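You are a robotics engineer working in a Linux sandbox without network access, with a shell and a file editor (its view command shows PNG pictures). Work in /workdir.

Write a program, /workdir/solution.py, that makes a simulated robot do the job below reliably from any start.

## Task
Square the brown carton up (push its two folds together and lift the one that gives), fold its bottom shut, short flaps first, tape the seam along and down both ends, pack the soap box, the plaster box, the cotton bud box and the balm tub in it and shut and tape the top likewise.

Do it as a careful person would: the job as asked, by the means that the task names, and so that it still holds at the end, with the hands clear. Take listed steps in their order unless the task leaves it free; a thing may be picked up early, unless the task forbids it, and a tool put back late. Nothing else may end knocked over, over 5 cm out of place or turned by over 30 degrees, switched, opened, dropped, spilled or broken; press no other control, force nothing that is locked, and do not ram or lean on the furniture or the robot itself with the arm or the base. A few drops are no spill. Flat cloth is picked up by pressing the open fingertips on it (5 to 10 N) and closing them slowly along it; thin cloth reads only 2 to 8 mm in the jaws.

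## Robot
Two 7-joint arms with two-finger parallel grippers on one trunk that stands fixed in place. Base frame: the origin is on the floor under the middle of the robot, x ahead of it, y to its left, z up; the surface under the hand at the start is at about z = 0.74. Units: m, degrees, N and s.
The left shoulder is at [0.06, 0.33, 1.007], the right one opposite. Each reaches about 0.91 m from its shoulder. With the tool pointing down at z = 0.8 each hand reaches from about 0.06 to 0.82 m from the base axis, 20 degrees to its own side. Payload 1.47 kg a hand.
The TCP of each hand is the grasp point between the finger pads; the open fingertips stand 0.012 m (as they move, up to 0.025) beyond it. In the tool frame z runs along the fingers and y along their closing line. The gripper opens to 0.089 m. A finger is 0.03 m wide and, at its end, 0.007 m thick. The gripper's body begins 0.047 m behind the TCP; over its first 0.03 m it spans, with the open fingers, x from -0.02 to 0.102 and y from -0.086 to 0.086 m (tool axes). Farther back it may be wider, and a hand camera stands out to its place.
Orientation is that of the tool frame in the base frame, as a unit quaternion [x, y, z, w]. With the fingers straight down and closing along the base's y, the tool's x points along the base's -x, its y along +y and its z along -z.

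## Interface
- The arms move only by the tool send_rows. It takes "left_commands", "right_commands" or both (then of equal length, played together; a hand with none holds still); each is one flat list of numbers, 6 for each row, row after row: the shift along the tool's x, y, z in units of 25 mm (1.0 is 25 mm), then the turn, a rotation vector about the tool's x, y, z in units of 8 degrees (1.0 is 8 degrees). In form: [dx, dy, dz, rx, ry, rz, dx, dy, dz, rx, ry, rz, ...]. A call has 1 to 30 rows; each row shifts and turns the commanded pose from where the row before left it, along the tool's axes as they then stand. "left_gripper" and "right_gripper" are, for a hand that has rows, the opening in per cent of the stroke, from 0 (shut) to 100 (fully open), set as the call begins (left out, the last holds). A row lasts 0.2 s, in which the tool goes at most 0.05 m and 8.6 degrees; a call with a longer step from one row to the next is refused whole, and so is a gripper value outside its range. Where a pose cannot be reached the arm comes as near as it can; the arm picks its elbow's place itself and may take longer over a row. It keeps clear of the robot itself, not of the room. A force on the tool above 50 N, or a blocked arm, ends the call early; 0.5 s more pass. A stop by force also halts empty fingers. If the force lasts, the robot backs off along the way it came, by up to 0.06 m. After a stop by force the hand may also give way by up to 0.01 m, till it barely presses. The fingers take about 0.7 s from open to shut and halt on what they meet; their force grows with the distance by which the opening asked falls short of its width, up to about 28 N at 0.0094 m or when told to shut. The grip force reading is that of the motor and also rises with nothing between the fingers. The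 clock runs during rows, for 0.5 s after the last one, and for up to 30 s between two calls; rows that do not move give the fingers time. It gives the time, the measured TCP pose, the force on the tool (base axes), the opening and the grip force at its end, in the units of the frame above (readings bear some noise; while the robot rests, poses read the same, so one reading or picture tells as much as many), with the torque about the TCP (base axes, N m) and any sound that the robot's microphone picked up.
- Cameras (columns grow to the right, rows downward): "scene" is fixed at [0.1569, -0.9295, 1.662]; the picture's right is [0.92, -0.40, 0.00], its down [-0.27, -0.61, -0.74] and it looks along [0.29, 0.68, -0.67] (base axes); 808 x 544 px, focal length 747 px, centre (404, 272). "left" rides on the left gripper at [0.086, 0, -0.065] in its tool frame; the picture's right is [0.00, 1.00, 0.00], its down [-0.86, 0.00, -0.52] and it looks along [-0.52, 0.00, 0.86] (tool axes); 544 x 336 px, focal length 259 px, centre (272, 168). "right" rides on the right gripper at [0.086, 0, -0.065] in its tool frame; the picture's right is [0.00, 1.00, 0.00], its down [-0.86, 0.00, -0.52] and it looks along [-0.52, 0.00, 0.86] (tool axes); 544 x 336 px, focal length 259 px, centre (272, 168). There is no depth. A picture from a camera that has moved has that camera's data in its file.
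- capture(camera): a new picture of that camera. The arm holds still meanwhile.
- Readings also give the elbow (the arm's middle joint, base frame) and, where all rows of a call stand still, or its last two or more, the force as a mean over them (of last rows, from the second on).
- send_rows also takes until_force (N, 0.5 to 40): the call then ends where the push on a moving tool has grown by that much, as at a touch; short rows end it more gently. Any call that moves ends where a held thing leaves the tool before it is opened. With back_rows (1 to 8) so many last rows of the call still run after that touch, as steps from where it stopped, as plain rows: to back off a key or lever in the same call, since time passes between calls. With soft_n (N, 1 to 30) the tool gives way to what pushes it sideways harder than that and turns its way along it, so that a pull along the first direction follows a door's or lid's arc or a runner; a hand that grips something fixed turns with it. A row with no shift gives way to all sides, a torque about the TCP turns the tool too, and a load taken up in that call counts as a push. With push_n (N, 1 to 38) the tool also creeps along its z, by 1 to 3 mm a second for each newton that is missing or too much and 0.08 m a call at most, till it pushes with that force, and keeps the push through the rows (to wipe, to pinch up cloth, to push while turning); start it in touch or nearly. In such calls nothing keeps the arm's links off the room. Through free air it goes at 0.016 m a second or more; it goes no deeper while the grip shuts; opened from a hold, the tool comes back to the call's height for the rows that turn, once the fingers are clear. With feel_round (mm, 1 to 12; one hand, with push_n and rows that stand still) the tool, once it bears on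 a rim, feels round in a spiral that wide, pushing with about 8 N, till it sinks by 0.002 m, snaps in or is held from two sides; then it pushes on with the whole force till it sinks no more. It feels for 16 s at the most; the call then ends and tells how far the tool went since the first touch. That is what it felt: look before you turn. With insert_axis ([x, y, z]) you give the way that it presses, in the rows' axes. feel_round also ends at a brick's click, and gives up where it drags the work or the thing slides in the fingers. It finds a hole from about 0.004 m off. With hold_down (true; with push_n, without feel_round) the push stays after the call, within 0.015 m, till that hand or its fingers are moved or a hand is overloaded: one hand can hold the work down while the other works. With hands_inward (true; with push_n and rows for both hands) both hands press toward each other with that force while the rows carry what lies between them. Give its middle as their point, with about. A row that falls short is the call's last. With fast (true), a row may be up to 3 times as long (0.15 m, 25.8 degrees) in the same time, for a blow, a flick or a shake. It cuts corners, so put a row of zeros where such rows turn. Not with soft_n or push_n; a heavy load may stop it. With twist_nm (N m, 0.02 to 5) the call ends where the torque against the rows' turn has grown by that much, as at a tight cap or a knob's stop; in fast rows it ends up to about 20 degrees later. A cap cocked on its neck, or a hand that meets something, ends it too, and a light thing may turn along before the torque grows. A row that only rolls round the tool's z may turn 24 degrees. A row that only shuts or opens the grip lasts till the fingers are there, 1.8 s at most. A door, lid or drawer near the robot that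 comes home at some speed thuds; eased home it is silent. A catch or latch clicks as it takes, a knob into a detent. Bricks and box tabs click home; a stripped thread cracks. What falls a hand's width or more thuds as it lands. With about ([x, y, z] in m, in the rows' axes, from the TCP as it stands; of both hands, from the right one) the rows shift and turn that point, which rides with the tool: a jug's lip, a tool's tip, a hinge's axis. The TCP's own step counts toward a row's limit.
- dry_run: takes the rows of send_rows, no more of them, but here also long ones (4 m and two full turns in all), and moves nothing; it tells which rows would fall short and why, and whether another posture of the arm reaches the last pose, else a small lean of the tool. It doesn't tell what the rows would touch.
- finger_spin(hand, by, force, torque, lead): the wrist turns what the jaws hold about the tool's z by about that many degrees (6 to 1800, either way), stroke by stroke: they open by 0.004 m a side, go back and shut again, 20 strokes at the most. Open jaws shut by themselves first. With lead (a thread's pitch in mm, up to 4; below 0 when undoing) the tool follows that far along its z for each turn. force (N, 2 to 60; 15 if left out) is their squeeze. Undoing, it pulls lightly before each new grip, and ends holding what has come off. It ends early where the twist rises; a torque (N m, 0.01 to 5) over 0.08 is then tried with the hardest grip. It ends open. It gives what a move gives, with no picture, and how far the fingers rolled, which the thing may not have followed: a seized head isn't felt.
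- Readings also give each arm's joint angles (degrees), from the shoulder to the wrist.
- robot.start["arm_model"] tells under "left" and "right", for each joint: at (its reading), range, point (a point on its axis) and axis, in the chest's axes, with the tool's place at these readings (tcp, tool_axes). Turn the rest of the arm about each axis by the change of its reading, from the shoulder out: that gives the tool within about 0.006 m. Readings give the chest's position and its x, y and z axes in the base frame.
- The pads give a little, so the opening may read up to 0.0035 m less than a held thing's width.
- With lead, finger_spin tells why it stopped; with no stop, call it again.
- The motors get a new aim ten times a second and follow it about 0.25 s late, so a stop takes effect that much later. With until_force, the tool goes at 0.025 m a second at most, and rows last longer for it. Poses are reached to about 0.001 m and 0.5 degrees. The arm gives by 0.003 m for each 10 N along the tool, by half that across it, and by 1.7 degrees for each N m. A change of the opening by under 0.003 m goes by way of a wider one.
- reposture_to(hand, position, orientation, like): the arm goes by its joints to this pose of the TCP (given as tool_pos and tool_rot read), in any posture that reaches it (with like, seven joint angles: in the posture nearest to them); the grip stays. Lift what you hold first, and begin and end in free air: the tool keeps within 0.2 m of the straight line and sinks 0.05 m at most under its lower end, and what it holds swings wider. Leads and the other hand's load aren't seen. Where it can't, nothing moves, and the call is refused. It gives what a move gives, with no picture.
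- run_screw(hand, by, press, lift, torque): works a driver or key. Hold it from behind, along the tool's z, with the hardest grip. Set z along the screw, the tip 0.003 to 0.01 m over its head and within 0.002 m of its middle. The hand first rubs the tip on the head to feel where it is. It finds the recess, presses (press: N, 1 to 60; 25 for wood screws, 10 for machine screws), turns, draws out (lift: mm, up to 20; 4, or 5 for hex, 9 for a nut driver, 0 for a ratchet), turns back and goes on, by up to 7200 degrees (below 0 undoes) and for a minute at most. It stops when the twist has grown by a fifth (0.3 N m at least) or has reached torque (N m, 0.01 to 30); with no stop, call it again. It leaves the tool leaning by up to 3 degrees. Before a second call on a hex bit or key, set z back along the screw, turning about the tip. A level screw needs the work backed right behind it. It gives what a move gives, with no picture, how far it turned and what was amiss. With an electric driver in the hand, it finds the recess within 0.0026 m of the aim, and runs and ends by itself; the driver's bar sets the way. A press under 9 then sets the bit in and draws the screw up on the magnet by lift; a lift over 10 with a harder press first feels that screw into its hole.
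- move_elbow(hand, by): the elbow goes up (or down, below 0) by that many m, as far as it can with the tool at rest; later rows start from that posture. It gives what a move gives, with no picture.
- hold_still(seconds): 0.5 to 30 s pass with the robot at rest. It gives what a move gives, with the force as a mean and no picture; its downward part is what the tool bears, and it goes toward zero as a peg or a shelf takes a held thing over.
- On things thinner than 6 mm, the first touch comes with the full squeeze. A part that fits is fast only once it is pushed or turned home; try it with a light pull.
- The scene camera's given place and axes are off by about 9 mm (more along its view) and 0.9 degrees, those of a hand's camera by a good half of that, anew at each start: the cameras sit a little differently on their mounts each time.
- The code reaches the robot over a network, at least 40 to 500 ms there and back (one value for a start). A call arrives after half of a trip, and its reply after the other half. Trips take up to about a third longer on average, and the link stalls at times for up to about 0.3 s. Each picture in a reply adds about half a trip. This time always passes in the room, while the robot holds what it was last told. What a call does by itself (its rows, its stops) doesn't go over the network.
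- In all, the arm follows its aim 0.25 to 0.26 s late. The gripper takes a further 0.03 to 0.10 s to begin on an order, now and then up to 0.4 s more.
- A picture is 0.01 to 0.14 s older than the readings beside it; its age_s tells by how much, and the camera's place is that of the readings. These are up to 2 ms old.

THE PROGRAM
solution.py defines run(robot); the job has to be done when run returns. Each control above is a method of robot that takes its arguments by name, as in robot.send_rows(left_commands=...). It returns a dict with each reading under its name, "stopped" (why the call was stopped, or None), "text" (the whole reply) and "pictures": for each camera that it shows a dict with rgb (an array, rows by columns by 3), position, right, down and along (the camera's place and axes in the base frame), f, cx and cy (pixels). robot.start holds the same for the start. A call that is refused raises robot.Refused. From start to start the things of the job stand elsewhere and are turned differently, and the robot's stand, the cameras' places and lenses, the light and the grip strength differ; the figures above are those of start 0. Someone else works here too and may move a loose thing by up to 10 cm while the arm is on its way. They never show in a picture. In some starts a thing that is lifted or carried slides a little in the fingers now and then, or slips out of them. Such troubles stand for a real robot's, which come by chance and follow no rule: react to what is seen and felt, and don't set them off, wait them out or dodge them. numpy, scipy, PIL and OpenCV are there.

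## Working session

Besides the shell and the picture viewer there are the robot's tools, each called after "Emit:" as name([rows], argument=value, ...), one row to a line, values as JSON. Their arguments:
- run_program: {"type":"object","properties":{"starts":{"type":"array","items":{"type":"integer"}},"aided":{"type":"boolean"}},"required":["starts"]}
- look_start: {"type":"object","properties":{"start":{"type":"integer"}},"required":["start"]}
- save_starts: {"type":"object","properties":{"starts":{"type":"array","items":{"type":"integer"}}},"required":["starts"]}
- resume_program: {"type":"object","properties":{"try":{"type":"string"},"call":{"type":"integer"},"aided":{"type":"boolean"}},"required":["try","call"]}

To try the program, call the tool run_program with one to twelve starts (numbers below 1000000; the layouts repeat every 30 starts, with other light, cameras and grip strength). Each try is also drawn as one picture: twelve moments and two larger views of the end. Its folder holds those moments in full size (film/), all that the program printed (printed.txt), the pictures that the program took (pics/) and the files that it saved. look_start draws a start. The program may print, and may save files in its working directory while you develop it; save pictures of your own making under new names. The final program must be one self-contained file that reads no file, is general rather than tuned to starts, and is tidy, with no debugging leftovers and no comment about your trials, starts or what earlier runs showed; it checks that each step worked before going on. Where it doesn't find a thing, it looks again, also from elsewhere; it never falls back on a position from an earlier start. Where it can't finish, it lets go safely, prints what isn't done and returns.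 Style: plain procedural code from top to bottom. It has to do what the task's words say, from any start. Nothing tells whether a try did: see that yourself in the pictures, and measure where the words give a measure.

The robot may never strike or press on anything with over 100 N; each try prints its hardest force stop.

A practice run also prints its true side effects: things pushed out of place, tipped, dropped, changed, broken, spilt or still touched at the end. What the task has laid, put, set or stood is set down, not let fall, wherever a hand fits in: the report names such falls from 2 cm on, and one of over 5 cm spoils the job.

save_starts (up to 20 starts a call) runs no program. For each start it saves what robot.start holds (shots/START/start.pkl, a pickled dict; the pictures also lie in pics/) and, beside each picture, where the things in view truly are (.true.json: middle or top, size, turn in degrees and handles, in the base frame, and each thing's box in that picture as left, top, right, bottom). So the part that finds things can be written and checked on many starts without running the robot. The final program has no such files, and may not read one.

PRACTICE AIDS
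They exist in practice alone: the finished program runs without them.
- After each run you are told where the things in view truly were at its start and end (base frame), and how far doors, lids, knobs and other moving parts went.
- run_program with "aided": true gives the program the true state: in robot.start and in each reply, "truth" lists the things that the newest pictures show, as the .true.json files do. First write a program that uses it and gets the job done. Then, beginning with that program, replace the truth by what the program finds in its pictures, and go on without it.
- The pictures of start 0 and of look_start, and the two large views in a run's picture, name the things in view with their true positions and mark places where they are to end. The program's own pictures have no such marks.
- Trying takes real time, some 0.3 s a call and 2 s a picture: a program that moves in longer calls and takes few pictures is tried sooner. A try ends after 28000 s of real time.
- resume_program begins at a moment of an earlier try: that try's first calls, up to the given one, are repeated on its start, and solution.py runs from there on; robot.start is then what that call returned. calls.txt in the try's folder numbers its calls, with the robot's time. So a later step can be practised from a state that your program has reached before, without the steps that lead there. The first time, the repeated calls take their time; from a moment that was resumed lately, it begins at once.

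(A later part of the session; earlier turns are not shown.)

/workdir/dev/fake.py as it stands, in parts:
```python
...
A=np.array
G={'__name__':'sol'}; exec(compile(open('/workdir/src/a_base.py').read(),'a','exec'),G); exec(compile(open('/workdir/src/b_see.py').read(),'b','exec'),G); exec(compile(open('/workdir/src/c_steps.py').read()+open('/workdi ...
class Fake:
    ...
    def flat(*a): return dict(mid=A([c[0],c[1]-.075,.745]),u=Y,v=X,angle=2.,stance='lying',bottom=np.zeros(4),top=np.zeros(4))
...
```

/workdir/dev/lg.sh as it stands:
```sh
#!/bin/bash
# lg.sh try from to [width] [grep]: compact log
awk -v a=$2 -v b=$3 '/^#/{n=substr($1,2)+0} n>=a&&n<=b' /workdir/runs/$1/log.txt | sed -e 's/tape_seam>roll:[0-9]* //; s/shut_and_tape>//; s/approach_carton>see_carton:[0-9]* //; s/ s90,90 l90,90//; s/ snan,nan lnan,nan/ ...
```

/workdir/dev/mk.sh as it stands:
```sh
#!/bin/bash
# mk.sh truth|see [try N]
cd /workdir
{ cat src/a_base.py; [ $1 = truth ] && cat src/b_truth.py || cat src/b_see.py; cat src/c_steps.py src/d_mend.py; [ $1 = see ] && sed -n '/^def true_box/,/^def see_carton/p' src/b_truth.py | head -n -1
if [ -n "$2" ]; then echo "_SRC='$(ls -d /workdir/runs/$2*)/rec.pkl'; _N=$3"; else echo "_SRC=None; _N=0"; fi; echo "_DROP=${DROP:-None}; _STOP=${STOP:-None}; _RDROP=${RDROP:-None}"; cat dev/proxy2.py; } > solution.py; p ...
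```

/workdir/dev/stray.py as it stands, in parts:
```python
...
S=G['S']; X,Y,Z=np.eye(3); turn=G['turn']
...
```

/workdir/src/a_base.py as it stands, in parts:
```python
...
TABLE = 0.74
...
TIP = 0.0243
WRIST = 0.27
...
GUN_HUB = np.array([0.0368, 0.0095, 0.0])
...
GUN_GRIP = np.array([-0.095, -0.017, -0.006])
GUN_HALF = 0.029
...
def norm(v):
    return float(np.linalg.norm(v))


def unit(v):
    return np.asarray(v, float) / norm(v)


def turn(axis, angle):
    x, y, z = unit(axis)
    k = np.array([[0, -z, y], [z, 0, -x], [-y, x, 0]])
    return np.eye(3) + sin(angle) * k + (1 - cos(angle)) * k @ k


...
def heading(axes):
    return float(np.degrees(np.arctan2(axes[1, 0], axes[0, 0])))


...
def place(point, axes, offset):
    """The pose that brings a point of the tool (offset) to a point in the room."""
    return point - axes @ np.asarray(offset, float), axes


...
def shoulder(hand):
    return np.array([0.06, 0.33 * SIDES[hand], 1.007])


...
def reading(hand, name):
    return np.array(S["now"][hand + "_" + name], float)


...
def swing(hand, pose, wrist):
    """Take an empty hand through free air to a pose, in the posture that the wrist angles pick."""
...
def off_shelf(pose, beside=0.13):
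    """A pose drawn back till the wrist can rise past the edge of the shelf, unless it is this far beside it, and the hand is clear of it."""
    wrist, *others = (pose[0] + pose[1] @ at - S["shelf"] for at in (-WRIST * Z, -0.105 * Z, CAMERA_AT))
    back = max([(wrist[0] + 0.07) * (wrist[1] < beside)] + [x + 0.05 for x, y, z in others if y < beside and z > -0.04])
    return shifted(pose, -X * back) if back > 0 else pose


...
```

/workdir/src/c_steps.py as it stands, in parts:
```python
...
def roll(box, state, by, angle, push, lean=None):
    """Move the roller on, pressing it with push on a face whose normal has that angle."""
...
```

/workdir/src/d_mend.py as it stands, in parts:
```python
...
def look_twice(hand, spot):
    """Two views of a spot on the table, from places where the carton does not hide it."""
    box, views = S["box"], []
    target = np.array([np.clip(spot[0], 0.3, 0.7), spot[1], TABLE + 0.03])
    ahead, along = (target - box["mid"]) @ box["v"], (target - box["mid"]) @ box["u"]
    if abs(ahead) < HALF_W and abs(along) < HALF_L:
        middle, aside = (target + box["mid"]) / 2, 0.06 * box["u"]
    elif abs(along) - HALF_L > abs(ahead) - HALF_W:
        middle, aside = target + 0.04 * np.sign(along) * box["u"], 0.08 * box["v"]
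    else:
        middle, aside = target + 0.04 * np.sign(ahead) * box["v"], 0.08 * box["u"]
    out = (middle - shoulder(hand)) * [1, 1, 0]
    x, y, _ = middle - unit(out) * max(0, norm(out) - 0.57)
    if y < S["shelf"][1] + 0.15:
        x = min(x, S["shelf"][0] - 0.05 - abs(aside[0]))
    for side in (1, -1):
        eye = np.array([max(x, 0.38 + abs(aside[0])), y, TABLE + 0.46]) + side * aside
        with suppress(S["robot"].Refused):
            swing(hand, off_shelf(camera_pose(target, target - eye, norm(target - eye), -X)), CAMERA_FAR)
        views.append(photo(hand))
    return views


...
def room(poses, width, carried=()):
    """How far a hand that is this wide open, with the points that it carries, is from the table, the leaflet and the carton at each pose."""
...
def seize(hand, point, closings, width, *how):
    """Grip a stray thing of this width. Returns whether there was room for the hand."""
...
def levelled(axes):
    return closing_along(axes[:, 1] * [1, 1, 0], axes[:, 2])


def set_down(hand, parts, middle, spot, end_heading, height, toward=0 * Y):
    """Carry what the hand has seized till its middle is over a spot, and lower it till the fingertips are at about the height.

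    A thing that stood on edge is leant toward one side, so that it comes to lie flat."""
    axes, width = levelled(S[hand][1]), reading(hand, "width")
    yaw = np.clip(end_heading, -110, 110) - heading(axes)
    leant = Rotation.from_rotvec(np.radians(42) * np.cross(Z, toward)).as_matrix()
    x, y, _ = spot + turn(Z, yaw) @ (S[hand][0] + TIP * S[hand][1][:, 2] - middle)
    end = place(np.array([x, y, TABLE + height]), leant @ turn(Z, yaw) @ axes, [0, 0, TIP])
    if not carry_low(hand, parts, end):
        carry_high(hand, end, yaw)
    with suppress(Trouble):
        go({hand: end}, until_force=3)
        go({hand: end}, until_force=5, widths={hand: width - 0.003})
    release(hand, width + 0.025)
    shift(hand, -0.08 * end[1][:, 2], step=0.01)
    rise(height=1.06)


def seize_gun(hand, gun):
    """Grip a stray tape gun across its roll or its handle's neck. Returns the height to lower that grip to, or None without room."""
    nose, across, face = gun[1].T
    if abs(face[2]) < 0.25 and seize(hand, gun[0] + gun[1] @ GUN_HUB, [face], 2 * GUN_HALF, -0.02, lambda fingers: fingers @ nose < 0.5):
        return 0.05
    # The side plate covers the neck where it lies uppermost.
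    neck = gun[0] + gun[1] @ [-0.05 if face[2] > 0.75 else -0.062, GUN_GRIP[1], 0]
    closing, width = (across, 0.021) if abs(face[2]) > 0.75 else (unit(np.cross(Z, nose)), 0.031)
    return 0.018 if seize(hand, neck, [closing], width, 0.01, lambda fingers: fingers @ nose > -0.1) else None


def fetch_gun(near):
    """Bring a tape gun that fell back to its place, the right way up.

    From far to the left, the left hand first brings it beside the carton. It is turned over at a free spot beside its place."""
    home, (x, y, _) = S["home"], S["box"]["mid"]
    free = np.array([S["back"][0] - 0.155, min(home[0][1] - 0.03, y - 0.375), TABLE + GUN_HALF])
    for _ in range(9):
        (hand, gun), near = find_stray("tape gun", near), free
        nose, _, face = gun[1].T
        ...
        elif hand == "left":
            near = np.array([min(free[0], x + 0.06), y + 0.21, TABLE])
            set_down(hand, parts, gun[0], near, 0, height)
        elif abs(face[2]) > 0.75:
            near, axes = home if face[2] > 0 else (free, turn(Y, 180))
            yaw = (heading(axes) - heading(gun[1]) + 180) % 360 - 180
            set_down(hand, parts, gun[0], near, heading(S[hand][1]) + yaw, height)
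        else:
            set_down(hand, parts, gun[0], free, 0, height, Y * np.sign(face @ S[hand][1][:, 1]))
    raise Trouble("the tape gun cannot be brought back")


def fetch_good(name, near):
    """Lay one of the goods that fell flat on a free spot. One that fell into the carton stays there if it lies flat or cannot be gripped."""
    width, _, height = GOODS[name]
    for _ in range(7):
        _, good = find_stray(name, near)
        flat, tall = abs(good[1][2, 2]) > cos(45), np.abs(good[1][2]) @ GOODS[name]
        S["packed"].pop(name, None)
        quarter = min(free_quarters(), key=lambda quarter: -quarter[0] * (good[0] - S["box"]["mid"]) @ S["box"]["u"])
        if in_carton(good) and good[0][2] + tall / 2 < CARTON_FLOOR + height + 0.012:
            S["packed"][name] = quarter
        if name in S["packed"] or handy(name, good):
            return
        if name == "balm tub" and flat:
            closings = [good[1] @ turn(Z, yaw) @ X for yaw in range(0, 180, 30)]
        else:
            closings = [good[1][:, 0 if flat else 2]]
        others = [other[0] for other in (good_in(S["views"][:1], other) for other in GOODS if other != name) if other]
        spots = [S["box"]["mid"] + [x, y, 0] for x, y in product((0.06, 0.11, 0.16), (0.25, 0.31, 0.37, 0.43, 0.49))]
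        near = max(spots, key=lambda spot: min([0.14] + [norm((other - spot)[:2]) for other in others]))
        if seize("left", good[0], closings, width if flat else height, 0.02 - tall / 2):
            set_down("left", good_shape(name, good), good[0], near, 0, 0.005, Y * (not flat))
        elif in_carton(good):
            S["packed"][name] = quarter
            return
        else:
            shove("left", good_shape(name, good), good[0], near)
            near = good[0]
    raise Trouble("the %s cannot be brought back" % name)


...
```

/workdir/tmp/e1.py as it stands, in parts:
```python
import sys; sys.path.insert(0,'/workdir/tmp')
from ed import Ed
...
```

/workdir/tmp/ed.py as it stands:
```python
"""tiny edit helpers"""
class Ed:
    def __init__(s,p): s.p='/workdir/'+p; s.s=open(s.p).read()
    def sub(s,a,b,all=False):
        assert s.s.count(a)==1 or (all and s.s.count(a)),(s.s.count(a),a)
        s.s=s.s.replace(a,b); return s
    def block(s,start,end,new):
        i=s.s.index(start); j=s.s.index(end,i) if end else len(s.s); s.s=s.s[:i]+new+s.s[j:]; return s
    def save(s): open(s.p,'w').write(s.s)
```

```bash
cd /workdir && bash dev/lg.sh 079_start26 112 381 190 'RDROP|=gun_in|reach_in:|!!|STOP|seize>grip|shove|set_down>carry|SHORT|=see_he' | sed 's/ W8. bo s[0-9na,]* l[0-9na,]*//' | head -80
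```

```text
#114 bring_gun>advance:315 t284 L[402,-167,942] F[-1,-1,13] w60 R[467,-63,1225] F[1,0,0] w0 !! Trouble: a thing slipped out of the right hand
#119 let_go:1343 t300 L[400,-165,978] F[0,0,-1] w59 B[414,-134,866] y-2 STOP row 6 (left hand): the held thing left the tool; the comman
#135 find_stray>look_twice:1399 PIC right =gun_in None q60
#141 find_stray>look_twice:1399 PIC right =gun_in None q16
#148 find_stray>look_twice:1399 PIC right =gun_in None q16
#154 find_stray>look_twice:1399 PIC right =gun_in None q16
#160 find_stray>look_twice:1399 PIC left =gun_in [603,411,769] y-45 up1,0,-10 q163
#166 find_stray>look_twice:1399 PIC left =gun_in [603,412,770] y-45 up1,0,-10 q151
#179 seize>reach_in:1503 t429 L[573,468,780] F[0,0,0] w41
#180 seize>grip:263 t431 L[573,468,780] F[-1,-1,2] w22
#181 set_down>carry_low:1559 t433 L[572,468,829] F[0,1,-4] w22 tap[602,412,816] y-45 t176
#182 set_down>carry_low:1560 t440 L[346,104,831] F[0,0,-4] w22 B[415,-134,866] y-2 tap[406,85,817] y-2 t176
#183 set_down>carry_low:1560 t441 L[339,92,832] F[0,1,-5] w22 tap[400,74,818] y0 t176
#194 find_stray>look_twice:1399 PIC right =gun_in [400,75,767] y0 up1,0,-10 q148
#201 seize>reach_in:1503 t489 R[340,92,777] F[0,1,0] w41
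#202 seize>grip:263 t491 R[339,92,777] F[-1,-1,0] w22
#206 set_down>carry_high:1574 t500 R[338,93,1071] F[0,0,1] w0 B[415,-134,866] y-2 bal[429,286,762] y-102 t0 tap[441,146,767] y-3 t176 <thud> STOP row 11 (right hand): th
#207 set_down>carry_high:1574 t502 L[350,420,1060] F[0,1,0] w47 !! Trouble: a thing slipped out of the right hand
#222 find_stray>look_twice:1399 PIC right =gun_in [441,146,767] y-3 up1,0,-10 q161
#229 find_stray>look_twice:1399 PIC left =gun_in [440,145,767] y-3 up1,0,-10 q147
#239 seize>reach_in:1503 t578 L[379,165,775] F[0,0,0] w41 B[415,-134,866] y-2
#240 seize>grip:263 t580 L[380,166,775] F[2,0,0] w22
#241 set_down>carry_low:1559 t583 L[379,166,826] F[-1,0,-5] w22 B[415,-134,866] y-2 tap[440,145,818] y-3 t177
#242 set_down>carry_low:1560 t584 L[337,92,832] F[0,1,-4] w22 B[415,-134,866] y-2 tap[400,75,823] y0 t177
#253 find_stray>look_twice:1399 PIC right =gun_in [398,74,766] y0 up1,0,-10 q151
#260 seize>reach_in:1503 t631 R[333,91,775] F[0,0,0] w41
#261 seize>grip:263 t632 R[333,91,775] F[0,0,0] w22
#265 set_down>carry_high:1574 t642 R[308,92,1022] F[0,0,1] w0 B[415,-134,866] y-2 tap[364,81,767] y6 t176 <thud> STOP row 10 (right hand): the held thing left the tool; 
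#266 set_down>carry_high:1574 t643 L[350,420,1060] F[0,0,-1] w47 !! Trouble: a thing slipped out of the right hand
#277 find_stray>grip:263 t663 R[376,-335,1090] F[0,0,0] w89 !! Trouble: a pose is out of the right arm's reach
#291 find_stray>look_twice:1399 PIC right =gun_in None q56
#298 find_stray>look_twice:1399 PIC right =gun_in [362,81,763] y6 up0,0,-10 q125
#304 find_stray>look_twice:1399 PIC right =gun_in [364,80,766] y6 up1,0,-10 q135
#311 seize>reach_in:1503 t743 R[299,91,778] F[0,-1,0] w41
#312 seize>grip:263 t745 R[299,91,778] F[1,-1,1] w22
#316 set_down>carry_high:1574 t754 R[300,90,1135] F[0,0,-4] w22 B[415,-134,866] y-2 tap[366,80,1132] y1 t156
#317 set_down>carry_high:1574 t755 R[300,90,1134] F[0,0,-4] w22
#318 set_down>carry_high:1574 t760 R[352,-242,1134] F[0,0,-4] w22 tap[405,-194,1131] y59 t164
#319 set_down>carry_high:1574 t764 R[407,-573,1134] F[1,0,-3] w22 B[415,-134,866] y-2 tap[415,-514,1094] y103 t149
#320 set_down>carry_high:1575 t767 R[406,-573,911] F[0,0,1] w0 B[415,-134,866] y-2 tap[390,-533,769] y103 t179 <thud> !! Trouble: a thing slipped out of the right hand
#321 let_go:1341 t768 R[406,-572,911] F[0,1,1] w0 tap[389,-535,767] y103 t176 STOP row 1 (right hand): the held thing left the tool; the comma
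#339 find_stray>look_twice:1399 PIC right =gun_in [389,-536,769] y103 up1,0,-10 q166
#345 find_stray>look_twice:1399 PIC right =gun_in [389,-535,770] y103 up1,0,-10 q162
#353 seize>reach_in:1503 t837 R[386,-599,779] F[0,0,-1] w41
#354 seize>grip:263 t838 R[386,-599,779] F[1,0,3] w22
#355 set_down>carry_low:1559 t841 R[387,-599,829] F[-1,0,-5] w22 tap[390,-535,817] y103 t176
#356 set_down>carry_low:1560 t846 R[462,-526,832] F[0,0,-4] w22 B[415,-134,866] y-2 tap[399,-509,815] y180 t179
#357 fetch_gun>set_down:1594 t849 R[463,-526,787] F[0,1,-4] w22 tap[400,-508,770] y180 t179 STOP row 2 (right hand): the force on the tool changed by as muc
#358 fetch_gun>set_down:1595 t850 R[462,-528,785] F[-1,0,-2] w22 tap[399,-511,769] y-180 t180 STOP row 1 (right hand): the force on the tool changed by as muc
#367 find_stray>look_twice:1399 PIC right =gun_in [403,-512,767] y-180 up1,0,-10 q181
#370 fetch_gun>lift_gun:971 PIC right =gun_in [401,-512,767] y-179 up0,0,-10 q146
#378 check_seat>see_held_gun:657 PIC right =see_he True roller 40,37,257 tau 83 grip -94,-17,-11 q58
#380 return_gun>see_held_gun:657 PIC right =see_he True roller 38,34,260 tau 83 grip -97,-17,-10 q119
```

```bash
cd /workdir && for s in 8 10 7 14; do echo == $s; bash dev/lg.sh 079_start$s 116 200 175 'RDROP|=gun_in|reach_in:|!!|STOP|seize>grip|shove|set_down>carry|SHORT|=see_he|set_down:1597' | sed 's/ W8. bo s[0-9na,]* l[0-9na,]*//; s/find_stray>look_twice:[0-9]* PIC//; s/ STOP row.*force on/ STOPF/' | head -24; done
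```

```text
== 8
#133  right =gun_in [564,10,790] y-93 up3,-10,0 q184
#139  right =gun_in [565,9,790] y-92 up3,-10,-0 q213
#150 seize>reach_in:1503 t358 R[565,-18,832] F[1,0,0] w78
#151 seize>grip:263 t359 R[565,-18,833] F[-1,-1,0] w55 tap[568,9,791] y-92 t90
#152 set_down>carry_low:1559 t362 R[565,-18,882] F[-1,-1,-4] w55 tap[567,9,841] y-92 t90
#153 set_down>carry_low:1560 t365 R[572,-246,884] F[2,-2,0] w0 B[364,-129,866] y-11 tap[489,-122,769] y-90 t0 STOP row 14 (right hand): the held thing lef
#154 set_down>carry_low:1560 t366 L[349,420,1060] F[0,0,0] w88 !! Trouble: a thing slipped out of the right hand
#183  right =gun_in [489,-123,768] y-89 up0,-1,10 q134
#189  right =gun_in [489,-123,769] y-89 up0,-1,10 q164
#199 shove>reach_in:1503 t478 R[526,-81,781] F[-1,0,0] w0 B[364,-129,866] y-11
#200 fetch_gun>shove:1542 t483 R[492,-210,782] F[0,0,0] w0 B[359,-129,866] y-12 tap[460,-232,769] y-99 t0

== 10
#117 bring_gun>advance:315 t278 L[401,-159,946] F[0,1,6] w64 R[472,-406,1159] F[0,1,1] w72 B[416,-131,866] y-4 STOPF the to
#118 bring_gun>advance:315 t281 L[401,-159,946] F[-1,0,6] w61 R[472,-407,1157] F[1,0,0] w0 B[416,-130,866] y-4 !! Trouble: a thing slipped out of the righ
#135  right =gun_in [540,-401,769] y-101 up1,0,-10 q168
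#141  right =gun_in [540,-401,767] y-101 up1,0,-10 q176
#154 seize>reach_in:1503 t366 R[569,-344,777] F[1,0,1] w41 B[414,-128,866] y-2
#155 seize>grip:263 t367 R[569,-344,778] F[-1,0,0] w22
#156 set_down>carry_low:1559 t370 R[568,-343,826] F[0,1,-4] w22 B[414,-128,866] y-2 tap[539,-400,815] y-101 t176
#157 set_down>carry_low:1560 t375 R[464,-520,833] F[1,1,-4] w22 tap[402,-502,822] y180 t177
#161 fetch_gun>set_down:1597 t384 R[461,-520,862] F[0,0,-1] w47
#168  right =gun_in [404,-506,766] y-180 up1,0,-10 q189
#171 fetch_gun>lift_gun:971 PIC right =gun_in [403,-507,765] y180 up0,0,-10 q132
#179 check_seat>see_held_gun:657 PIC right =see_he True roller 32,37,263 tau 86 grip -98,-15,-15 q58
#181 return_gun>see_held_gun:657 PIC right =see_he True roller 27,36,265 tau 87 grip -100,-15,-14 q102
#185 fetch_gun>return_gun:1028 t443 R[427,-469,778] F[0,0,-1] w22 tap[526,-419,769] y18 t0 STOPF the tool changed by as muc
#188 fetch_gun>return_gun:1031 PIC right =gun_in [528,-422,770] y18 up0,0,10 q190
#195  right =gun_in [527,-420,769] y18 up0,0,10 q220

== 7
#116 bring_gun>advance:315 t306 L[430,-164,942] F[-2,0,10] w60 R[595,-128,1084] F[0,0,-1] w0 !! Trouble: a thing slipped out of the right hand
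#134  right =gun_in None q21
#140  right =gun_in [651,-161,767] y-110 up1,0,-10 q189
#146  right =gun_in None q13
#157 seize>reach_in:1503 t421 R[685,-107,777] F[0,0,0] w41
#158 seize>grip:263 t423 R[685,-106,780] F[0,1,2] w23
#159 set_down>carry_low:1559 t426 R[686,-107,828] F[0,0,-5] w22 tap[650,-160,817] y-111 t170
#160 set_down>carry_low:1560 t432 R[622,-480,832] F[-1,0,-5] w22 B[442,-135,866] y-4 tap[559,-471,824] y-172 t176
#161 set_down>carry_low:1560 t434 R[613,-529,832] F[0,0,-4] w22 B[442,-135,866] y-4 tap[551,-511,824] y180 t175
#163 fetch_gun>set_down:1595 t439 R[612,-529,782] F[-1,0,-1] w22 tap[549,-512,769] y180 t179 STOPF the tool changed by as muc
#165 fetch_gun>set_down:1597 t444 R[611,-529,862] F[1,-1,-1] w48
#172  right =gun_in [552,-514,768] y180 up1,0,-10 q179
#175 fetch_gun>lift_gun:971 PIC right =gun_in [551,-514,765] y180 up0,0,-10 q132
#183 check_seat>see_held_gun:657 PIC right =see_he True roller 23,37,261 tau 87 grip -96,-16,-10 q64
#185 return_gun>see_held_gun:657 PIC right =see_he True roller 24,35,264 tau 86 grip -98,-16,-8 q86
#192 fetch_gun>return_gun:1031 PIC right =gun_in [654,-442,770] y-5 up0,0,10 q188
#199  right =gun_in [653,-442,770] y-5 up0,0,10 q206

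== 14
#118 let_go:1343 t284 L[400,-162,968] F[0,-1,3] w60 B[410,-131,866] y-2 STOP row 5 (left hand): the held thing left the tool; the comman
#134  right =gun_in [563,-319,789] y-93 up4,-9,-0 q156
#147 seize>reach_in:1503 t339 R[562,-358,834] F[1,0,-2] w78 B[410,-130,866] y-1
#148 seize>grip:263 t340 R[562,-356,835] F[0,1,0] w55
#149 set_down>carry_low:1559 t343 R[562,-357,884] F[0,0,-4] w54 B[410,-131,866] y-1 tap[565,-320,838] y-93 t91
#150 set_down>carry_low:1560 t349 R[462,-491,857] F[1,1,-4] w54 B[410,-130,866] y-1 tap[500,-523,824] y165 t47
#151 fetch_gun>set_down:1594 t351 R[463,-491,824] F[0,0,-4] w54 tap[500,-523,792] y165 t47 STOPF the tool changed by as muc
#152 fetch_gun>set_down:1595 t352 R[462,-491,824] F[-1,0,-3] w54 STOPF the tool changed by as muc
#154 fetch_gun>set_down:1597 t357 R[462,-436,884] F[0,0,0] w80 B[410,-131,866] y-1 tap[504,-467,769] y172 t0
#161  right =gun_in [504,-467,771] y172 up0,0,10 q229
#168 seize>reach_in:1503 t391 R[556,-458,783] F[0,0,-1] w41 B[410,-130,866] y-1
#169 seize>grip:263 t393 R[556,-458,783] F[1,1,0] w22
#170 set_down>carry_low:1559 t395 R[556,-459,835] F[0,0,-3] w22 B[410,-130,866] y-2 tap[505,-469,819] y172 t1
#171 set_down>carry_low:1560 t401 R[463,-409,833] F[-1,0,-4] w22 B[410,-131,866] y-1 tap[496,-450,817] y-70 t1
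#172 fetch_gun>set_down:1594 t404 R[464,-409,784] F[-1,-1,-3] w22 tap[497,-450,769] y-70 t0 STOPF the tool changed by as muc
#175 fetch_gun>set_down:1597 t409 R[463,-409,862] F[1,0,0] w47
#183  right =gun_in [497,-450,770] y-70 up0,0,10 q235
#191 seize>reach_in:1503 t447 R[462,-409,784] F[0,0,-1] w41
#192 seize>grip:263 t448 R[462,-410,784] F[0,0,0] w22
#193 set_down>carry_low:1559 t451 R[462,-409,835] F[1,0,-4] w22 tap[496,-449,819] y-70 t0
#194 set_down>carry_low:1560 t454 R[444,-459,832] F[0,0,-4] w22 B[410,-130,866] y-1
#195 fetch_gun>set_down:1594 t457 R[444,-459,785] F[0,0,-3] w22 tap[496,-450,769] y-9 t0 STOPF the tool changed by as muc
#196 fetch_gun>set_down:1595 t458 R[445,-459,785] F[1,0,-2] w22 STOPF the tool changed by as muc
#198 fetch_gun>set_down:1597 t462 R[445,-459,864] F[0,1,0] w47
```

```bash
cd /workdir && python - <<'P'
import sys; sys.path.insert(0,'/workdir/tmp')
from ed import Ed
e=Ed('src/d_mend.py')
e.sub('''        with suppress(S["robot"].Refused):
            swing(hand, off_shelf(camera''','''        with suppress(Trouble, S["robot"].Refused):
            swing(hand, off_shelf(camera''')
e.block('def set_down','    if not carry_low','''def set_down(hand, parts, middle, spot, end_heading, height, lean=0):
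    """Carry what the hand has seized till its middle is over a spot, and lower it till the fingertips are at about the height.

    The hand turns as near to the heading as the arm allows. A thing that stood on edge is leant, so that it comes to lie flat."""
    axes, width = levelled(S[hand][1]), reading(hand, "width")
    for yaw in sorted(range(-110, 111, 5), key=lambda option: abs(option - end_heading)) - np.array(heading(axes)):
        x, y, _ = spot + turn(Z, yaw) @ (S[hand][0] + TIP * S[hand][1][:, 2] - middle)
        end = place(np.array([x, y, TABLE + height]), turn(Z, yaw) @ turn(axes[:, 0] * [1, 1, 0], lean) @ axes, [0, 0, TIP])
        if norm(end[0] - WRIST * end[1][:, 2] + 0.13 * Z - shoulder(hand)) < 0.69:
            break
''')
e.block('def seize_gun','def fetch_gun','''def seize_gun(hand, gun):
    """Grip a stray tape gun by its handle's neck, or else across its roll. Returns the height to lower that grip to, or None without room."""
    nose, across, face = gun[1].T
    # The side plate covers the neck where it lies uppermost.
    neck, hub = (gun[0] + gun[1] @ at for at in ([-0.05 if face[2] > 0.75 else -0.062, GUN_GRIP[1], 0], GUN_HUB))
    closing, width = (across, 0.021) if abs(face[2]) > 0.75 else (unit(np.cross(Z, nose)), 0.031)
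    if seize(hand, neck, [closing], width, 0.01, lambda fingers: fingers @ nose > -0.1):
        return 0.018
    if abs(face[2]) < 0.25 and seize(hand, hub, [face], 2 * GUN_HALF, -0.02, lambda fingers: abs(fingers @ nose) < 0.55):
        return 0.05


''')
e.sub("free, 0, height, Y * np.sign(face @ S[hand][1][:, 1]))","free, 0, height, -42 * np.sign(face @ S[hand][1][:, 1]))")
e.sub("0.005, Y * (not flat))","0.005, 0 if flat else -42)")
e.save()
P
export DEEP=1; (timeout 400 python dev/stray.py good 1 25 > tmp/s1.txt 2>&1 &  timeout 400 python dev/stray.py gun 4 50 > tmp/s2.txt 2>&1; wait); cat tmp/s1.txt tmp/s2.txt | sed 's/[a-z_:0-9]*>\(look_twice\|find_stray\):[0-9]* ..:r\(carton\|shelf\)=[0-9]//g' | grep -v '\(seize21\|handy\|seize5[02]\) | *(' | sed 's/fetch_gun:[0-9]*>//g' | cut -c1-240; head -5 runs/079_start20/calls.txt; sed -n 116,120p runs/079_start20/calls.txt
```

```text
c0.37,-0.06 up soap edge at -0.00,0.18 y91: seize30 |  (1s)
c0.37,0.04 up plas edge at 0.05,0.16 y122: seize26 | good:978>set_down:908 up:lleaflet=2 good:978>set_down:909 up:lleaflet=2 good:978>set_down:910 up:lleaflet=2 (1s)
c0.57,-0.01 up plas edge at 0.12,0.19 y-177: seize26 |  (1s)
c0.57,0.04 up balm flat at 0.17,0.05 y167: seize52 | eize:834>reach_in:811 up:lsing=25 eize:834>reach_in:812 up:lsing=25 eize:834>reach_in:814 up:lsing=25 (1s)
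c0.42,0.04 up soap flat at 0.13,-0.01 y84: shove |  (1s)
c0.47,0.04 up soap edge at -0.09,0.18 y47: seize30 | eize:834>reach_in:816 up:lcarton=7 ch_good:977>seize:836 up:lcarton=7 own:905>carry_low:872 up:lcarton=7 (1s)
c0.47,-0.01 up soap end at -0.08,0.19 y-1: seize30 | eize:834>reach_in:816 up:lcarton=7 (1s)
c0.57,-0.01 up balm end at 0.11,0.19 y-26: seize33 |  (0s)
c0.57,-0.06 up balm edge at -0.02,0.15 y166: seize33 |  (1s)
c0.52,-0.01 up plas edge at 0.03,0.22 y-133: seize26 |  (0s)
c0.37,-0.01 up soap end at -0.06,0.18 y100: seize30 | eize:834>reach_in:816 up:lcarton=-28 ch_good:977>seize:836 up:lcarton=-28 wn:906>carry_high:880 up:lcarton=-13 (1s)
c0.47,-0.01 up balm flat at 0.20,0.04 y142: seize52 | eize:834>reach_in:814 up:lsing=44 (1s)
c0.57,-0.01 up plas flat at 0.13,-0.04 y-179: shove | ch_good:983>shove:855 up:lcarton=-6 ch_good:983>shove:856 up:lcarton=-6 (1s)
c0.52,0.04 up tape up at 0.13,-0.17 y4: seize21 | ize_gun:921>seize:834 up:rcarton=7 (1s)
c0.57,0.04 up tape up at 0.23,-0.09 y-95: seize21 | ize_gun:921>seize:834 up:rsing=36 (1s)
c0.47,0.04 bo tape rolldown at 0.22,-0.16 y-100: seize31 |   _gun:954>set_down:911 bo:rsing=39 (1s)
c0.42,0.04 bo tape rolldown at 0.15,-0.36 y-11: seize31 |   (1s)
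c0.52,0.04 bo tape up at 0.18,0.09 y-24: seize21 |   ize_gun:921>seize:834 bo:rcarton=0 ize_gun:921>seize:836 bo:rcarton=0 own:905>carry_low:872 bo:rcarton=0 (1s)
c0.47,-0.06 up tape down at 0.17,0.20 y-110: shove |  (1s)
c0.57,-0.01 up tape rollup at 0.24,-0.26 y-3: seize31 | _gun:954>set_down:912 up:rsing=13 (1s)
c0.52,0.04 bo tape rolldown at -0.04,0.25 y-3: seize31 |  (3s)
c0.42,-0.06 bo tape rollup at 0.14,-0.31 y-111: seize31 |   ize_gun:921>seize:834 bo:rcarton=0 (1s)
c0.57,0.04 bo tape up at 0.22,-0.02 y-115: seize21 |   _gun:952>set_down:908 bo:rcarton=-10 _gun:952>set_down:909 bo:rcarton=-10 _gun:952>set_down:910 bo:rcarton=-10 _gun:952>set_down:911 bo:rcarton=-10 (1s)
c0.52,-0.06 bo tape rollup at 0.14,0.08 y-105: seize31 |   _gun:954>set_down:911 bo:rsing=44 (1s)
c0.52,0.04 up tape rolldown at 0.14,-0.32 y-48: seize31 |  (1s)
c0.52,-0.01 up tape down at 0.16,0.05 y-52: seize21 | ize_gun:921>seize:834 up:rcarton=-2 ize_gun:921>seize:836 up:rcarton=2 own:905>carry_low:872 up:rcarton=4 (1s)
c0.47,0.04 bo tape rollup at 0.23,0.15 y26: seize31 |   ize_gun:921>seize:834 bo:rcarton=-15 ize_gun:921>seize:836 bo:rcarton=-15 own:905>carry_low:872 bo:rcarton=-5 (1s)
c0.42,-0.06 bo tape rollup at 0.22,-0.09 y96: seize31 |   (1s)
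c0.47,0.04 up tape rolldown at 0.19,0.02 y69: seize31 | own:905>carry_low:873 up:rcarton=3 (1s)
c0.52,0.04 up tape rolldown at 0.14,-0.18 y-151: seize31 | _gun:954>set_down:911 up:rsing=36 (1s)
c0.47,0.04 up tape rollup at 0.10,-0.24 y-37: seize31 | ize_gun:921>seize:834 up:rcarton=0 ize_gun:921>seize:836 up:rcarton=4 own:905>carry_low:872 up:rcarton=5 own:905>carry_low:873 up:rsing=11 _gun:954>set_down:912 up:rJ6=3 (1s)
c0.57,0.04 bo tape up at 0.09,-0.28 y-97: seize21 |   _gun:952>set_down:908 bo:rcarton=-10 _gun:952>set_down:909 bo:rcarton=-10 _gun:952>set_down:910 bo:rcarton=-10 _gun:952>set_down:911 bo:rcarton=-10 (1s)
c0.52,0.04 bo tape up at 0.18,0.15 y-85: seize21 |   _gun:952>set_down:908 bo:rcarton=-10 _gun:952>set_down:909 bo:rcarton=-10 _gun:952>set_down:910 bo:rcarton=-10 _gun:952>set_down:911 bo:rcarton=-10 (1s)
c0.52,-0.01 up tape rolldown at 0.21,-0.34 y-114: seize31 | _gun:954>set_down:911 up:rsing=36 (1s)
c0.42,0.04 bo tape up at 0.00,-0.33 y-121: seize21 |  _gun:952>set_down:908 bo:rcarton=-11 _gun:952>set_down:909 bo:rcarton=-11 _gun:952>set_down:910 bo:rcarton=-11 _gun:952>set_down:911 bo:rcarton=-11 (1s)
c0.52,0.04 up tape down at 0.18,-0.41 y123: seize21 | ize_gun:921>seize:834 up:rshelf=3 (1s)
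c0.52,0.04 up tape rollup at 0.01,-0.37 y-121: seize31 | _gun:954>set_down:911 up:rsing=9 _gun:954>set_down:912 up:rREACH=5 (1s)
c0.47,0.04 up tape up at 0.17,0.17 y114: seize21 | ize_gun:921>seize:834 up:rsing=18 (1s)
1 0.8 s send_rows
2 3.1 s reposture_to
3 5.2 s reposture_to
4 7.4 s reposture_to
5 8.9 s send_rows
116 286.1 s send_rows
117 288.6 s send_rows
118 290.9 s send_rows
119 294.7 s send_rows
120 299.6 s send_rows
```

```bash
cd /workdir && python - <<'P'
import sys; sys.path.insert(0,'/workdir/tmp')
from ed import Ed
e=Ed('src/d_mend.py')
e.block('''            near, axes = home if face[2] > 0''','''        else:
            set_down(hand, parts, gun[0], free, 0''','''            goal = heading(S[hand][1]) + ((heading(home[1]) if face[2] > 0 else 180) - heading(gun[1]) + 180) % 360 - 180
            near = home[0] if face[2] > 0 and abs(goal) < 110 else free
            set_down(hand, parts, gun[0], near, goal, height)
''')
e.save()
P
RDROP="('bring_gun',[0,1,1,2,2,2,3,3,4])" STOP="'fetch_gun'" bash dev/mk.sh see 079_start20 118
```

```text
(no output)
```

Emit:
resume_program(try="079_start20", call=118, aided=true)

```text
start 20: the program ran to its end; ended at 461 s after 63 calls; force stops 0; side effects: none; picture: runs/080_start20/film.png
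truly, at the start (base frame, m): brown carton middle [0.571, -0.055, 0.742], turned -90.0 degrees; soap box middle [0.581, 0.265, 0.761], turned 3.0 degrees; brown carton inside top [0.526, -0.055, 0.818], turned -90.0 degrees; plaster box middle [0.671, 0.271, 0.759], turned 3.0 degrees; cotton bud box middle [0.574, 0.387, 0.763], turned 3.0 degrees; balm tub middle [0.664, 0.392, 0.762], turned 3.0 degrees; brown carton back wall middle [0.571, -0.205, 0.751], turned to 178.0 degrees (shut 90.0, open 0.0); brown carton back bottom flap middle [0.482, -0.205, 0.751], turned to 0.0 degrees (shut 90.0, open 0.0); brown carton front bottom flap middle [0.482, -0.055, 0.742], turned to 0.0 degrees (shut 90.0, open 0.0); brown carton back top flap middle [0.66, -0.205, 0.751], turned to 0.0 degrees (shut 90.0, open 0.0); brown carton left wall middle [0.571, -0.02, 0.748], turned to 2.0 degrees (shut 90.0, open 0.0); brown carton left bottom flap middle [0.486, -0.02, 0.748], turned to 0.0 degrees (shut 90.0, open 0.0); brown carton front top flap middle [0.66, -0.055, 0.742], turned to 0.0 degrees (shut 90.0, open 0.0); brown carton left top flap middle [0.656, -0.02, 0.748], turned to 0.0 degrees (shut 90.0, open 0.0); leaflet middle [0.876, -0.118, 0.873], turned -100.0 degrees; red tape gun middle [0.581, -0.468, 0.769], turned 6.0 degrees
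truly, at the end (base frame, m): brown carton middle [0.411, -0.123, 0.866], turned -94.0 degrees; soap box middle [0.581, 0.265, 0.761], turned 3.0 degrees; brown carton inside top [0.488, -0.128, 0.911], turned -94.0 degrees; plaster box middle [0.671, 0.271, 0.759], turned 3.0 degrees; cotton bud box middle [0.574, 0.387, 0.763], turned 3.0 degrees; balm tub middle [0.664, 0.392, 0.762], turned 3.0 degrees; brown carton right wall middle [0.481, -0.243, 0.866], turned to 87.6 degrees (shut 90.0, open 0.0); brown carton right bottom flap middle [0.485, -0.205, 0.914], turned to 88.7 degrees (shut 90.0, open 0.0); red tape gun middle [0.587, -0.467, 0.769], turned 5.0 degrees; brown carton back bottom flap middle [0.534, -0.137, 0.94], turned to 53.2 degrees (shut 90.0, open 0.0); brown carton right top flap middle [0.481, -0.243, 0.782], turned to 0.0 degrees (shut 90.0, open 0.0); brown carton front bottom flap middle [0.442, -0.125, 0.94], turned to 53.2 degrees (shut 90.0, open 0.0); goods board middle [0.622, 0.33, 0.744], turned 3.0 degrees; brown carton back wall middle [0.564, -0.139, 0.866], turned to 92.4 degrees (shut 90.0, open 0.0)
truly, parts that move: brown carton back wall turns from 90 (shut) to 0 (open) degrees: 178 at the start, 45 to 178 on the way, 92.4 at the end; brown carton back bottom flap turns from 90 (shut) to 0 (open) degrees: 0 at the start, 0 to 90.3 on the way, 53.2 at the end; brown carton front bottom flap turns from 90 (shut) to 0 (open) degrees: 0 at the start, 0 to 90.3 on the way, 53.2 at the end; brown carton back top flap turns from 90 (shut) to 0 (open) degrees: 0 at the start, 0 to 4.9 on the way, 1.5 at the end; brown carton left wall turns from 90 (shut) to 0 (open) degrees: 2 at the start, 2 to 135 on the way, 87.6 at the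 end; brown carton left bottom flap turns from 90 (shut) to 0 (open) degrees: 0 at the start, 0 to 142.1 on the way, 88.7 at the end; brown carton front top flap turns from 90 (shut) to 0 (open) degrees: 0 at the start, -2.1 to 0.7 on the way, -0 at the end; brown carton left top flap turns from 90 (shut) to 0 (open) degrees: 0 at the start, 0 to 0 on the way, -0 at the end
#118 Trouble: a thing slipped out of the right hand
stopped early
calls 181
```

```bash
cd /workdir; cat > dev/rl.sh <<'E'
bash dev/lg.sh $1 $2 ${3:-400} 175 'RDROP|=gun_in|=good_in|reach_in:|!!|STOP|seize>grip|shove|set_down|SHORT|=see_he|release|REFUSED' | sed 's/ W8. bo s[0-9na,]* l[0-9na,]*//; s/find_stray>look_twice:[0-9]* PIC//; s/ STOP row.*force on.*/ STOPF/' | head -${4:-30}
E
bash dev/rl.sh 080_start20 118; RDROP="('bring_gun',[0,1,1,2,2,2,3,3,4])" STOP="'fetch_gun'" bash dev/mk.sh see 078_start7 116
```

```text
#118 bring_gun>advance:315 t291 L[479,-162,942] F[-1,0,12] w61 R[633,-63,1094] F[0,0,0] w0 !! Trouble: a thing slipped out of the right hand
#136  right =gun_in [617,-29,789] y-73 up3,-9,1 q161
#144 seize>reach_in:1503 t374 R[590,40,795] F[1,0,0] w51 B[488,-131,866] y-4
#145 seize>grip:263 t376 R[590,40,795] F[0,0,3] w36 tap[617,-31,789] y-71 t90
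#146 set_down>carry_low:1559 t379 R[593,39,846] F[1,0,0] w35 tap[626,-29,805] y-68 t85
#147 set_down>carry_low:1560 t386 R[668,-477,845] F[-1,1,3] w34 B[488,-131,866] y-3 tap[701,-545,805] y-68 t83
#148 set_down>carry_low:1560 t391 R[530,-515,822] F[-1,-1,-4] w34 tap[608,-498,801] y-8 t49
#149 fetch_gun>set_down:1595 t393 R[531,-514,817] F[0,-1,-1] w34 tap[610,-497,797] y-8 t49 STOPF
#150 fetch_gun>set_down:1596 t395 R[531,-515,795] F[0,0,1] w33 tap[603,-517,769] y-35 t0 STOPF
#151 release>grip:263 t396 R[531,-515,795] F[1,0,0] w61
#152 fetch_gun>set_down:1598 t399 R[488,-563,846] F[0,0,0] w61 B[488,-131,866] y-3
#153 set_down>rise:304 t401 R[489,-562,1060] F[-1,0,0] w61
#160  right =gun_in [604,-517,773] y-35 up0,0,10 q243
#167 seize>reach_in:1503 t437 R[554,-500,787] F[0,-1,-1] w42
#168 seize>grip:263 t439 R[553,-500,788] F[0,0,0] w22 tap[605,-515,769] y-35 t0
#169 set_down>carry_low:1559 t441 R[553,-502,837] F[0,1,-4] w22 tap[604,-517,818] y-35 t0
#170 set_down>carry_low:1560 t444 R[538,-490,831] F[1,1,-4] w22 tap[587,-468,811] y5 t1
#171 fetch_gun>set_down:1595 t447 R[537,-488,788] F[-1,-1,-3] w22 tap[586,-466,769] y5 t0 STOPF
#172 fetch_gun>set_down:1596 t448 R[538,-489,788] F[-1,0,-2] w22 STOPF
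#173 release>grip:263 t450 R[538,-488,787] F[0,1,0] w47
#174 fetch_gun>set_down:1598 t452 R[536,-490,866] F[0,0,0] w47
#175 set_down>rise:304 t454 R[541,-490,1057] F[0,0,0] w47
#181  right =gun_in [588,-467,773] y5 up0,0,10 q230
```

Emit:
resume_program(try="078_start7", call=116, aided=true)

```text
start 7: the program ran to its end; ended at 568 s after 96 calls; force stops 0; side effects: none; picture: runs/081_start7/film.png
truly, at the start (base frame, m): brown carton middle [0.521, -0.055, 0.742], turned -90.0 degrees; soap box middle [0.474, 0.255, 0.761], turned -90.0 degrees; brown carton inside top [0.476, -0.055, 0.818], turned -90.0 degrees; plaster box middle [0.474, 0.165, 0.759], turned -90.0 degrees; cotton bud box middle [0.596, 0.255, 0.763], turned -90.0 degrees; balm tub middle [0.596, 0.165, 0.762], turned -90.0 degrees; goods board middle [0.536, 0.21, 0.744], turned -90.0 degrees; brown carton front bottom flap middle [0.432, -0.055, 0.742], turned to 0.0 degrees (shut 90.0, open 0.0); brown carton back bottom flap middle [0.432, -0.205, 0.751], turned to 0.0 degrees (shut 90.0, open 0.0); brown carton left bottom flap middle [0.436, -0.02, 0.748], turned to 0.0 degrees (shut 90.0, open 0.0); brown carton back wall middle [0.521, -0.205, 0.751], turned to 178.0 degrees (shut 90.0, open 0.0); brown carton left wall middle [0.521, -0.02, 0.748], turned to 2.0 degrees (shut 90.0, open 0.0); brown carton right bottom flap middle [0.436, -0.24, 0.744], turned to -0.0 degrees (shut 90.0, open 0.0); brown carton right wall middle [0.521, -0.24, 0.744], turned to 2.0 degrees (shut 90.0, open 0.0); brown carton left top flap middle [0.606, -0.02, 0.748], turned to 0.0 degrees (shut 90.0, open 0.0); brown carton front top flap middle [0.61, -0.055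, 0.742], turned to 0.0 degrees (shut 90.0, open 0.0)
truly, at the end (base frame, m): brown carton middle [0.362, -0.126, 0.866], turned -94.0 degrees; soap box middle [0.474, 0.255, 0.761], turned -90.0 degrees; brown carton inside top [0.439, -0.131, 0.911], turned -94.0 degrees; plaster box middle [0.474, 0.165, 0.759], turned -90.0 degrees; cotton bud box middle [0.596, 0.255, 0.763], turned -90.0 degrees; balm tub middle [0.596, 0.165, 0.762], turned -90.0 degrees; brown carton back bottom flap middle [0.484, -0.141, 0.94], turned to 53.1 degrees (shut 90.0, open 0.0); brown carton back wall middle [0.515, -0.143, 0.866], turned to 92.6 degrees (shut 90.0, open 0.0); brown carton left bottom flap middle [0.442, -0.061, 0.914], turned to 88.8 degrees (shut 90.0, open 0.0); brown carton right bottom flap middle [0.435, -0.208, 0.914], turned to 88.8 degrees (shut 90.0, open 0.0); brown carton front bottom flap middle [0.393, -0.128, 0.94], turned to 53.1 degrees (shut 90.0, open 0.0); brown carton left wall middle [0.447, -0.023, 0.866], turned to 87.4 degrees (shut 90.0, open 0.0); leaflet middle [0.897, -0.131, 0.873], turned -91.0 degrees; brown carton right wall middle [0.43, -0.246, 0.866], turned to 87.4 degrees (shut 90.0, open 0.0); brown carton left top flap middle [0.447, -0.023, 0.782], turned to -0.0 degrees (shut 90.0, open 0.0); brown carton right top flap middle [0.43, -0.246, 0.782], turned to 0.0 degrees (shut 90.0, open 0.0)
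truly, parts that move: brown carton front bottom flap turns from 90 (shut) to 0 (open) degrees: 0 at the start, 0 to 90.3 on the way, 53.1 at the end; brown carton back bottom flap turns from 90 (shut) to 0 (open) degrees: 0 at the start, 0 to 90.3 on the way, 53.1 at the end; brown carton left bottom flap turns from 90 (shut) to 0 (open) degrees: 0 at the start, 0 to 141.9 on the way, 88.8 at the end; brown carton back wall turns from 90 (shut) to 0 (open) degrees: 178 at the start, 45 to 178 on the way, 92.6 at the end; brown carton left wall turns from 90 (shut) to 0 (open) degrees: 2 at the start, 2 to 135 on the way, 87.4 at the end; brown carton right bottom flap turns from 90 (shut) to 0 (open) degrees: -0 at the start, -0 to 142.5 on the way, 88.8 at the end; brown carton right wall turns from 90 (shut) to 0 (open) degrees: 2 at the start, 2 to 135 on the way, 87.4 at the end; brown carton left top flap turns from 90 (shut) to 0 (open) degrees: 0 at the start, 0 to 0 on the way, -0 at the end
#116 Trouble: a thing slipped out of the right hand
stopped early
calls 212
```

```bash
cd /workdir; bash dev/rl.sh 081_start7 116 400 34
```

```text
#116 bring_gun>advance:315 t305 L[430,-163,942] F[-2,1,11] w60 R[594,-121,1088] F[0,0,1] w0 !! Trouble: a thing slipped out of the right hand
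#134  right =gun_in [577,-47,794] y-92 up3,-8,5 q156
#140  right =gun_in [577,-48,794] y-92 up3,-8,5 q153
#148 seize>reach_in:1503 t408 R[567,20,802] F[0,0,1] w51 B[439,-135,866] y-4
#149 seize>grip:263 t410 R[568,20,802] F[0,0,0] w40
#150 set_down>carry_low:1559 t413 R[568,21,851] F[0,0,-4] w40 tap[577,-46,842] y-93 t60
#151 set_down>carry_low:1560 t420 R[620,-489,851] F[0,0,-4] w40 B[438,-134,866] y-4 tap[623,-557,843] y-98 t58
#152 set_down>carry_low:1560 t424 R[621,-490,833] F[1,-3,10] w34 tap[558,-524,803] y-172 t44
#153 fetch_gun>set_down:1595 t425 R[622,-491,833] F[1,-1,-1] w34 STOPF
#154 fetch_gun>set_down:1596 t428 R[621,-489,814] F[0,0,1] w38 tap[555,-519,793] y-176 t32 STOPF
#155 release>grip:263 t430 R[621,-489,813] F[0,0,0] w65 tap[556,-505,769] y176 t0
#156 fetch_gun>set_down:1598 t432 R[643,-438,869] F[0,-1,0] w65
#157 set_down>rise:299 t434 R[566,-439,869] F[0,0,0] w65 B[438,-135,866] y-4
#158 set_down>rise:304 t436 R[567,-440,1059] F[0,1,0] w65
#164  right =gun_in [557,-505,772] y177 up0,0,10 q236
#171 seize>reach_in:1503 t469 R[608,-491,785] F[1,-1,-1] w41 B[438,-135,866] y-4
#172 seize>grip:263 t471 R[608,-491,785] F[0,1,0] w22
#173 set_down>carry_low:1559 t473 R[607,-491,836] F[0,0,-4] w22 tap[556,-505,820] y177 t1
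#174 set_down>carry_low:1560 t479 R[518,-469,831] F[0,1,-4] w22 B[438,-135,866] y-4 tap[551,-510,815] y-70 t0
#175 fetch_gun>set_down:1595 t482 R[518,-468,785] F[1,0,-3] w22 B[438,-135,866] y-4 tap[552,-510,769] y-70 t0 STOPF
#176 fetch_gun>set_down:1596 t484 R[518,-468,785] F[0,0,-2] w22 STOPF
#177 release>grip:263 t486 R[518,-468,785] F[0,0,1] w47
#178 fetch_gun>set_down:1598 t488 R[520,-469,865] F[-1,-1,-1] w47 B[438,-135,866] y-4
#179 set_down>rise:304 t490 R[521,-470,1060] F[-1,-1,0] w47
#186  right =gun_in [553,-511,772] y-70 up0,0,10 q247
#194 seize>reach_in:1503 t528 R[519,-470,787] F[1,0,1] w41 B[438,-135,866] y-4
#195 seize>grip:263 t530 R[519,-469,787] F[-1,-2,0] w22
#196 set_down>carry_low:1559 t533 R[520,-470,836] F[0,0,-5] w22 B[438,-135,866] y-4 tap[553,-510,819] y-70 t0
#197 set_down>carry_low:1560 t537 R[605,-455,832] F[0,0,-4] w22 B[438,-135,866] y-4 tap[656,-442,814] y-5 t1
#198 fetch_gun>set_down:1595 t540 R[605,-455,787] F[-1,1,-4] w22 tap[656,-443,769] y-5 t0 STOPF
#199 fetch_gun>set_down:1596 t541 R[607,-456,786] F[0,0,-2] w22 STOPF
#200 release>grip:263 t543 R[606,-456,787] F[-1,0,0] w47
#201 fetch_gun>set_down:1598 t546 R[606,-455,866] F[0,0,0] w47
#202 set_down>rise:304 t548 R[607,-455,1059] F[0,0,0] w47 B[438,-134,866] y-4
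```

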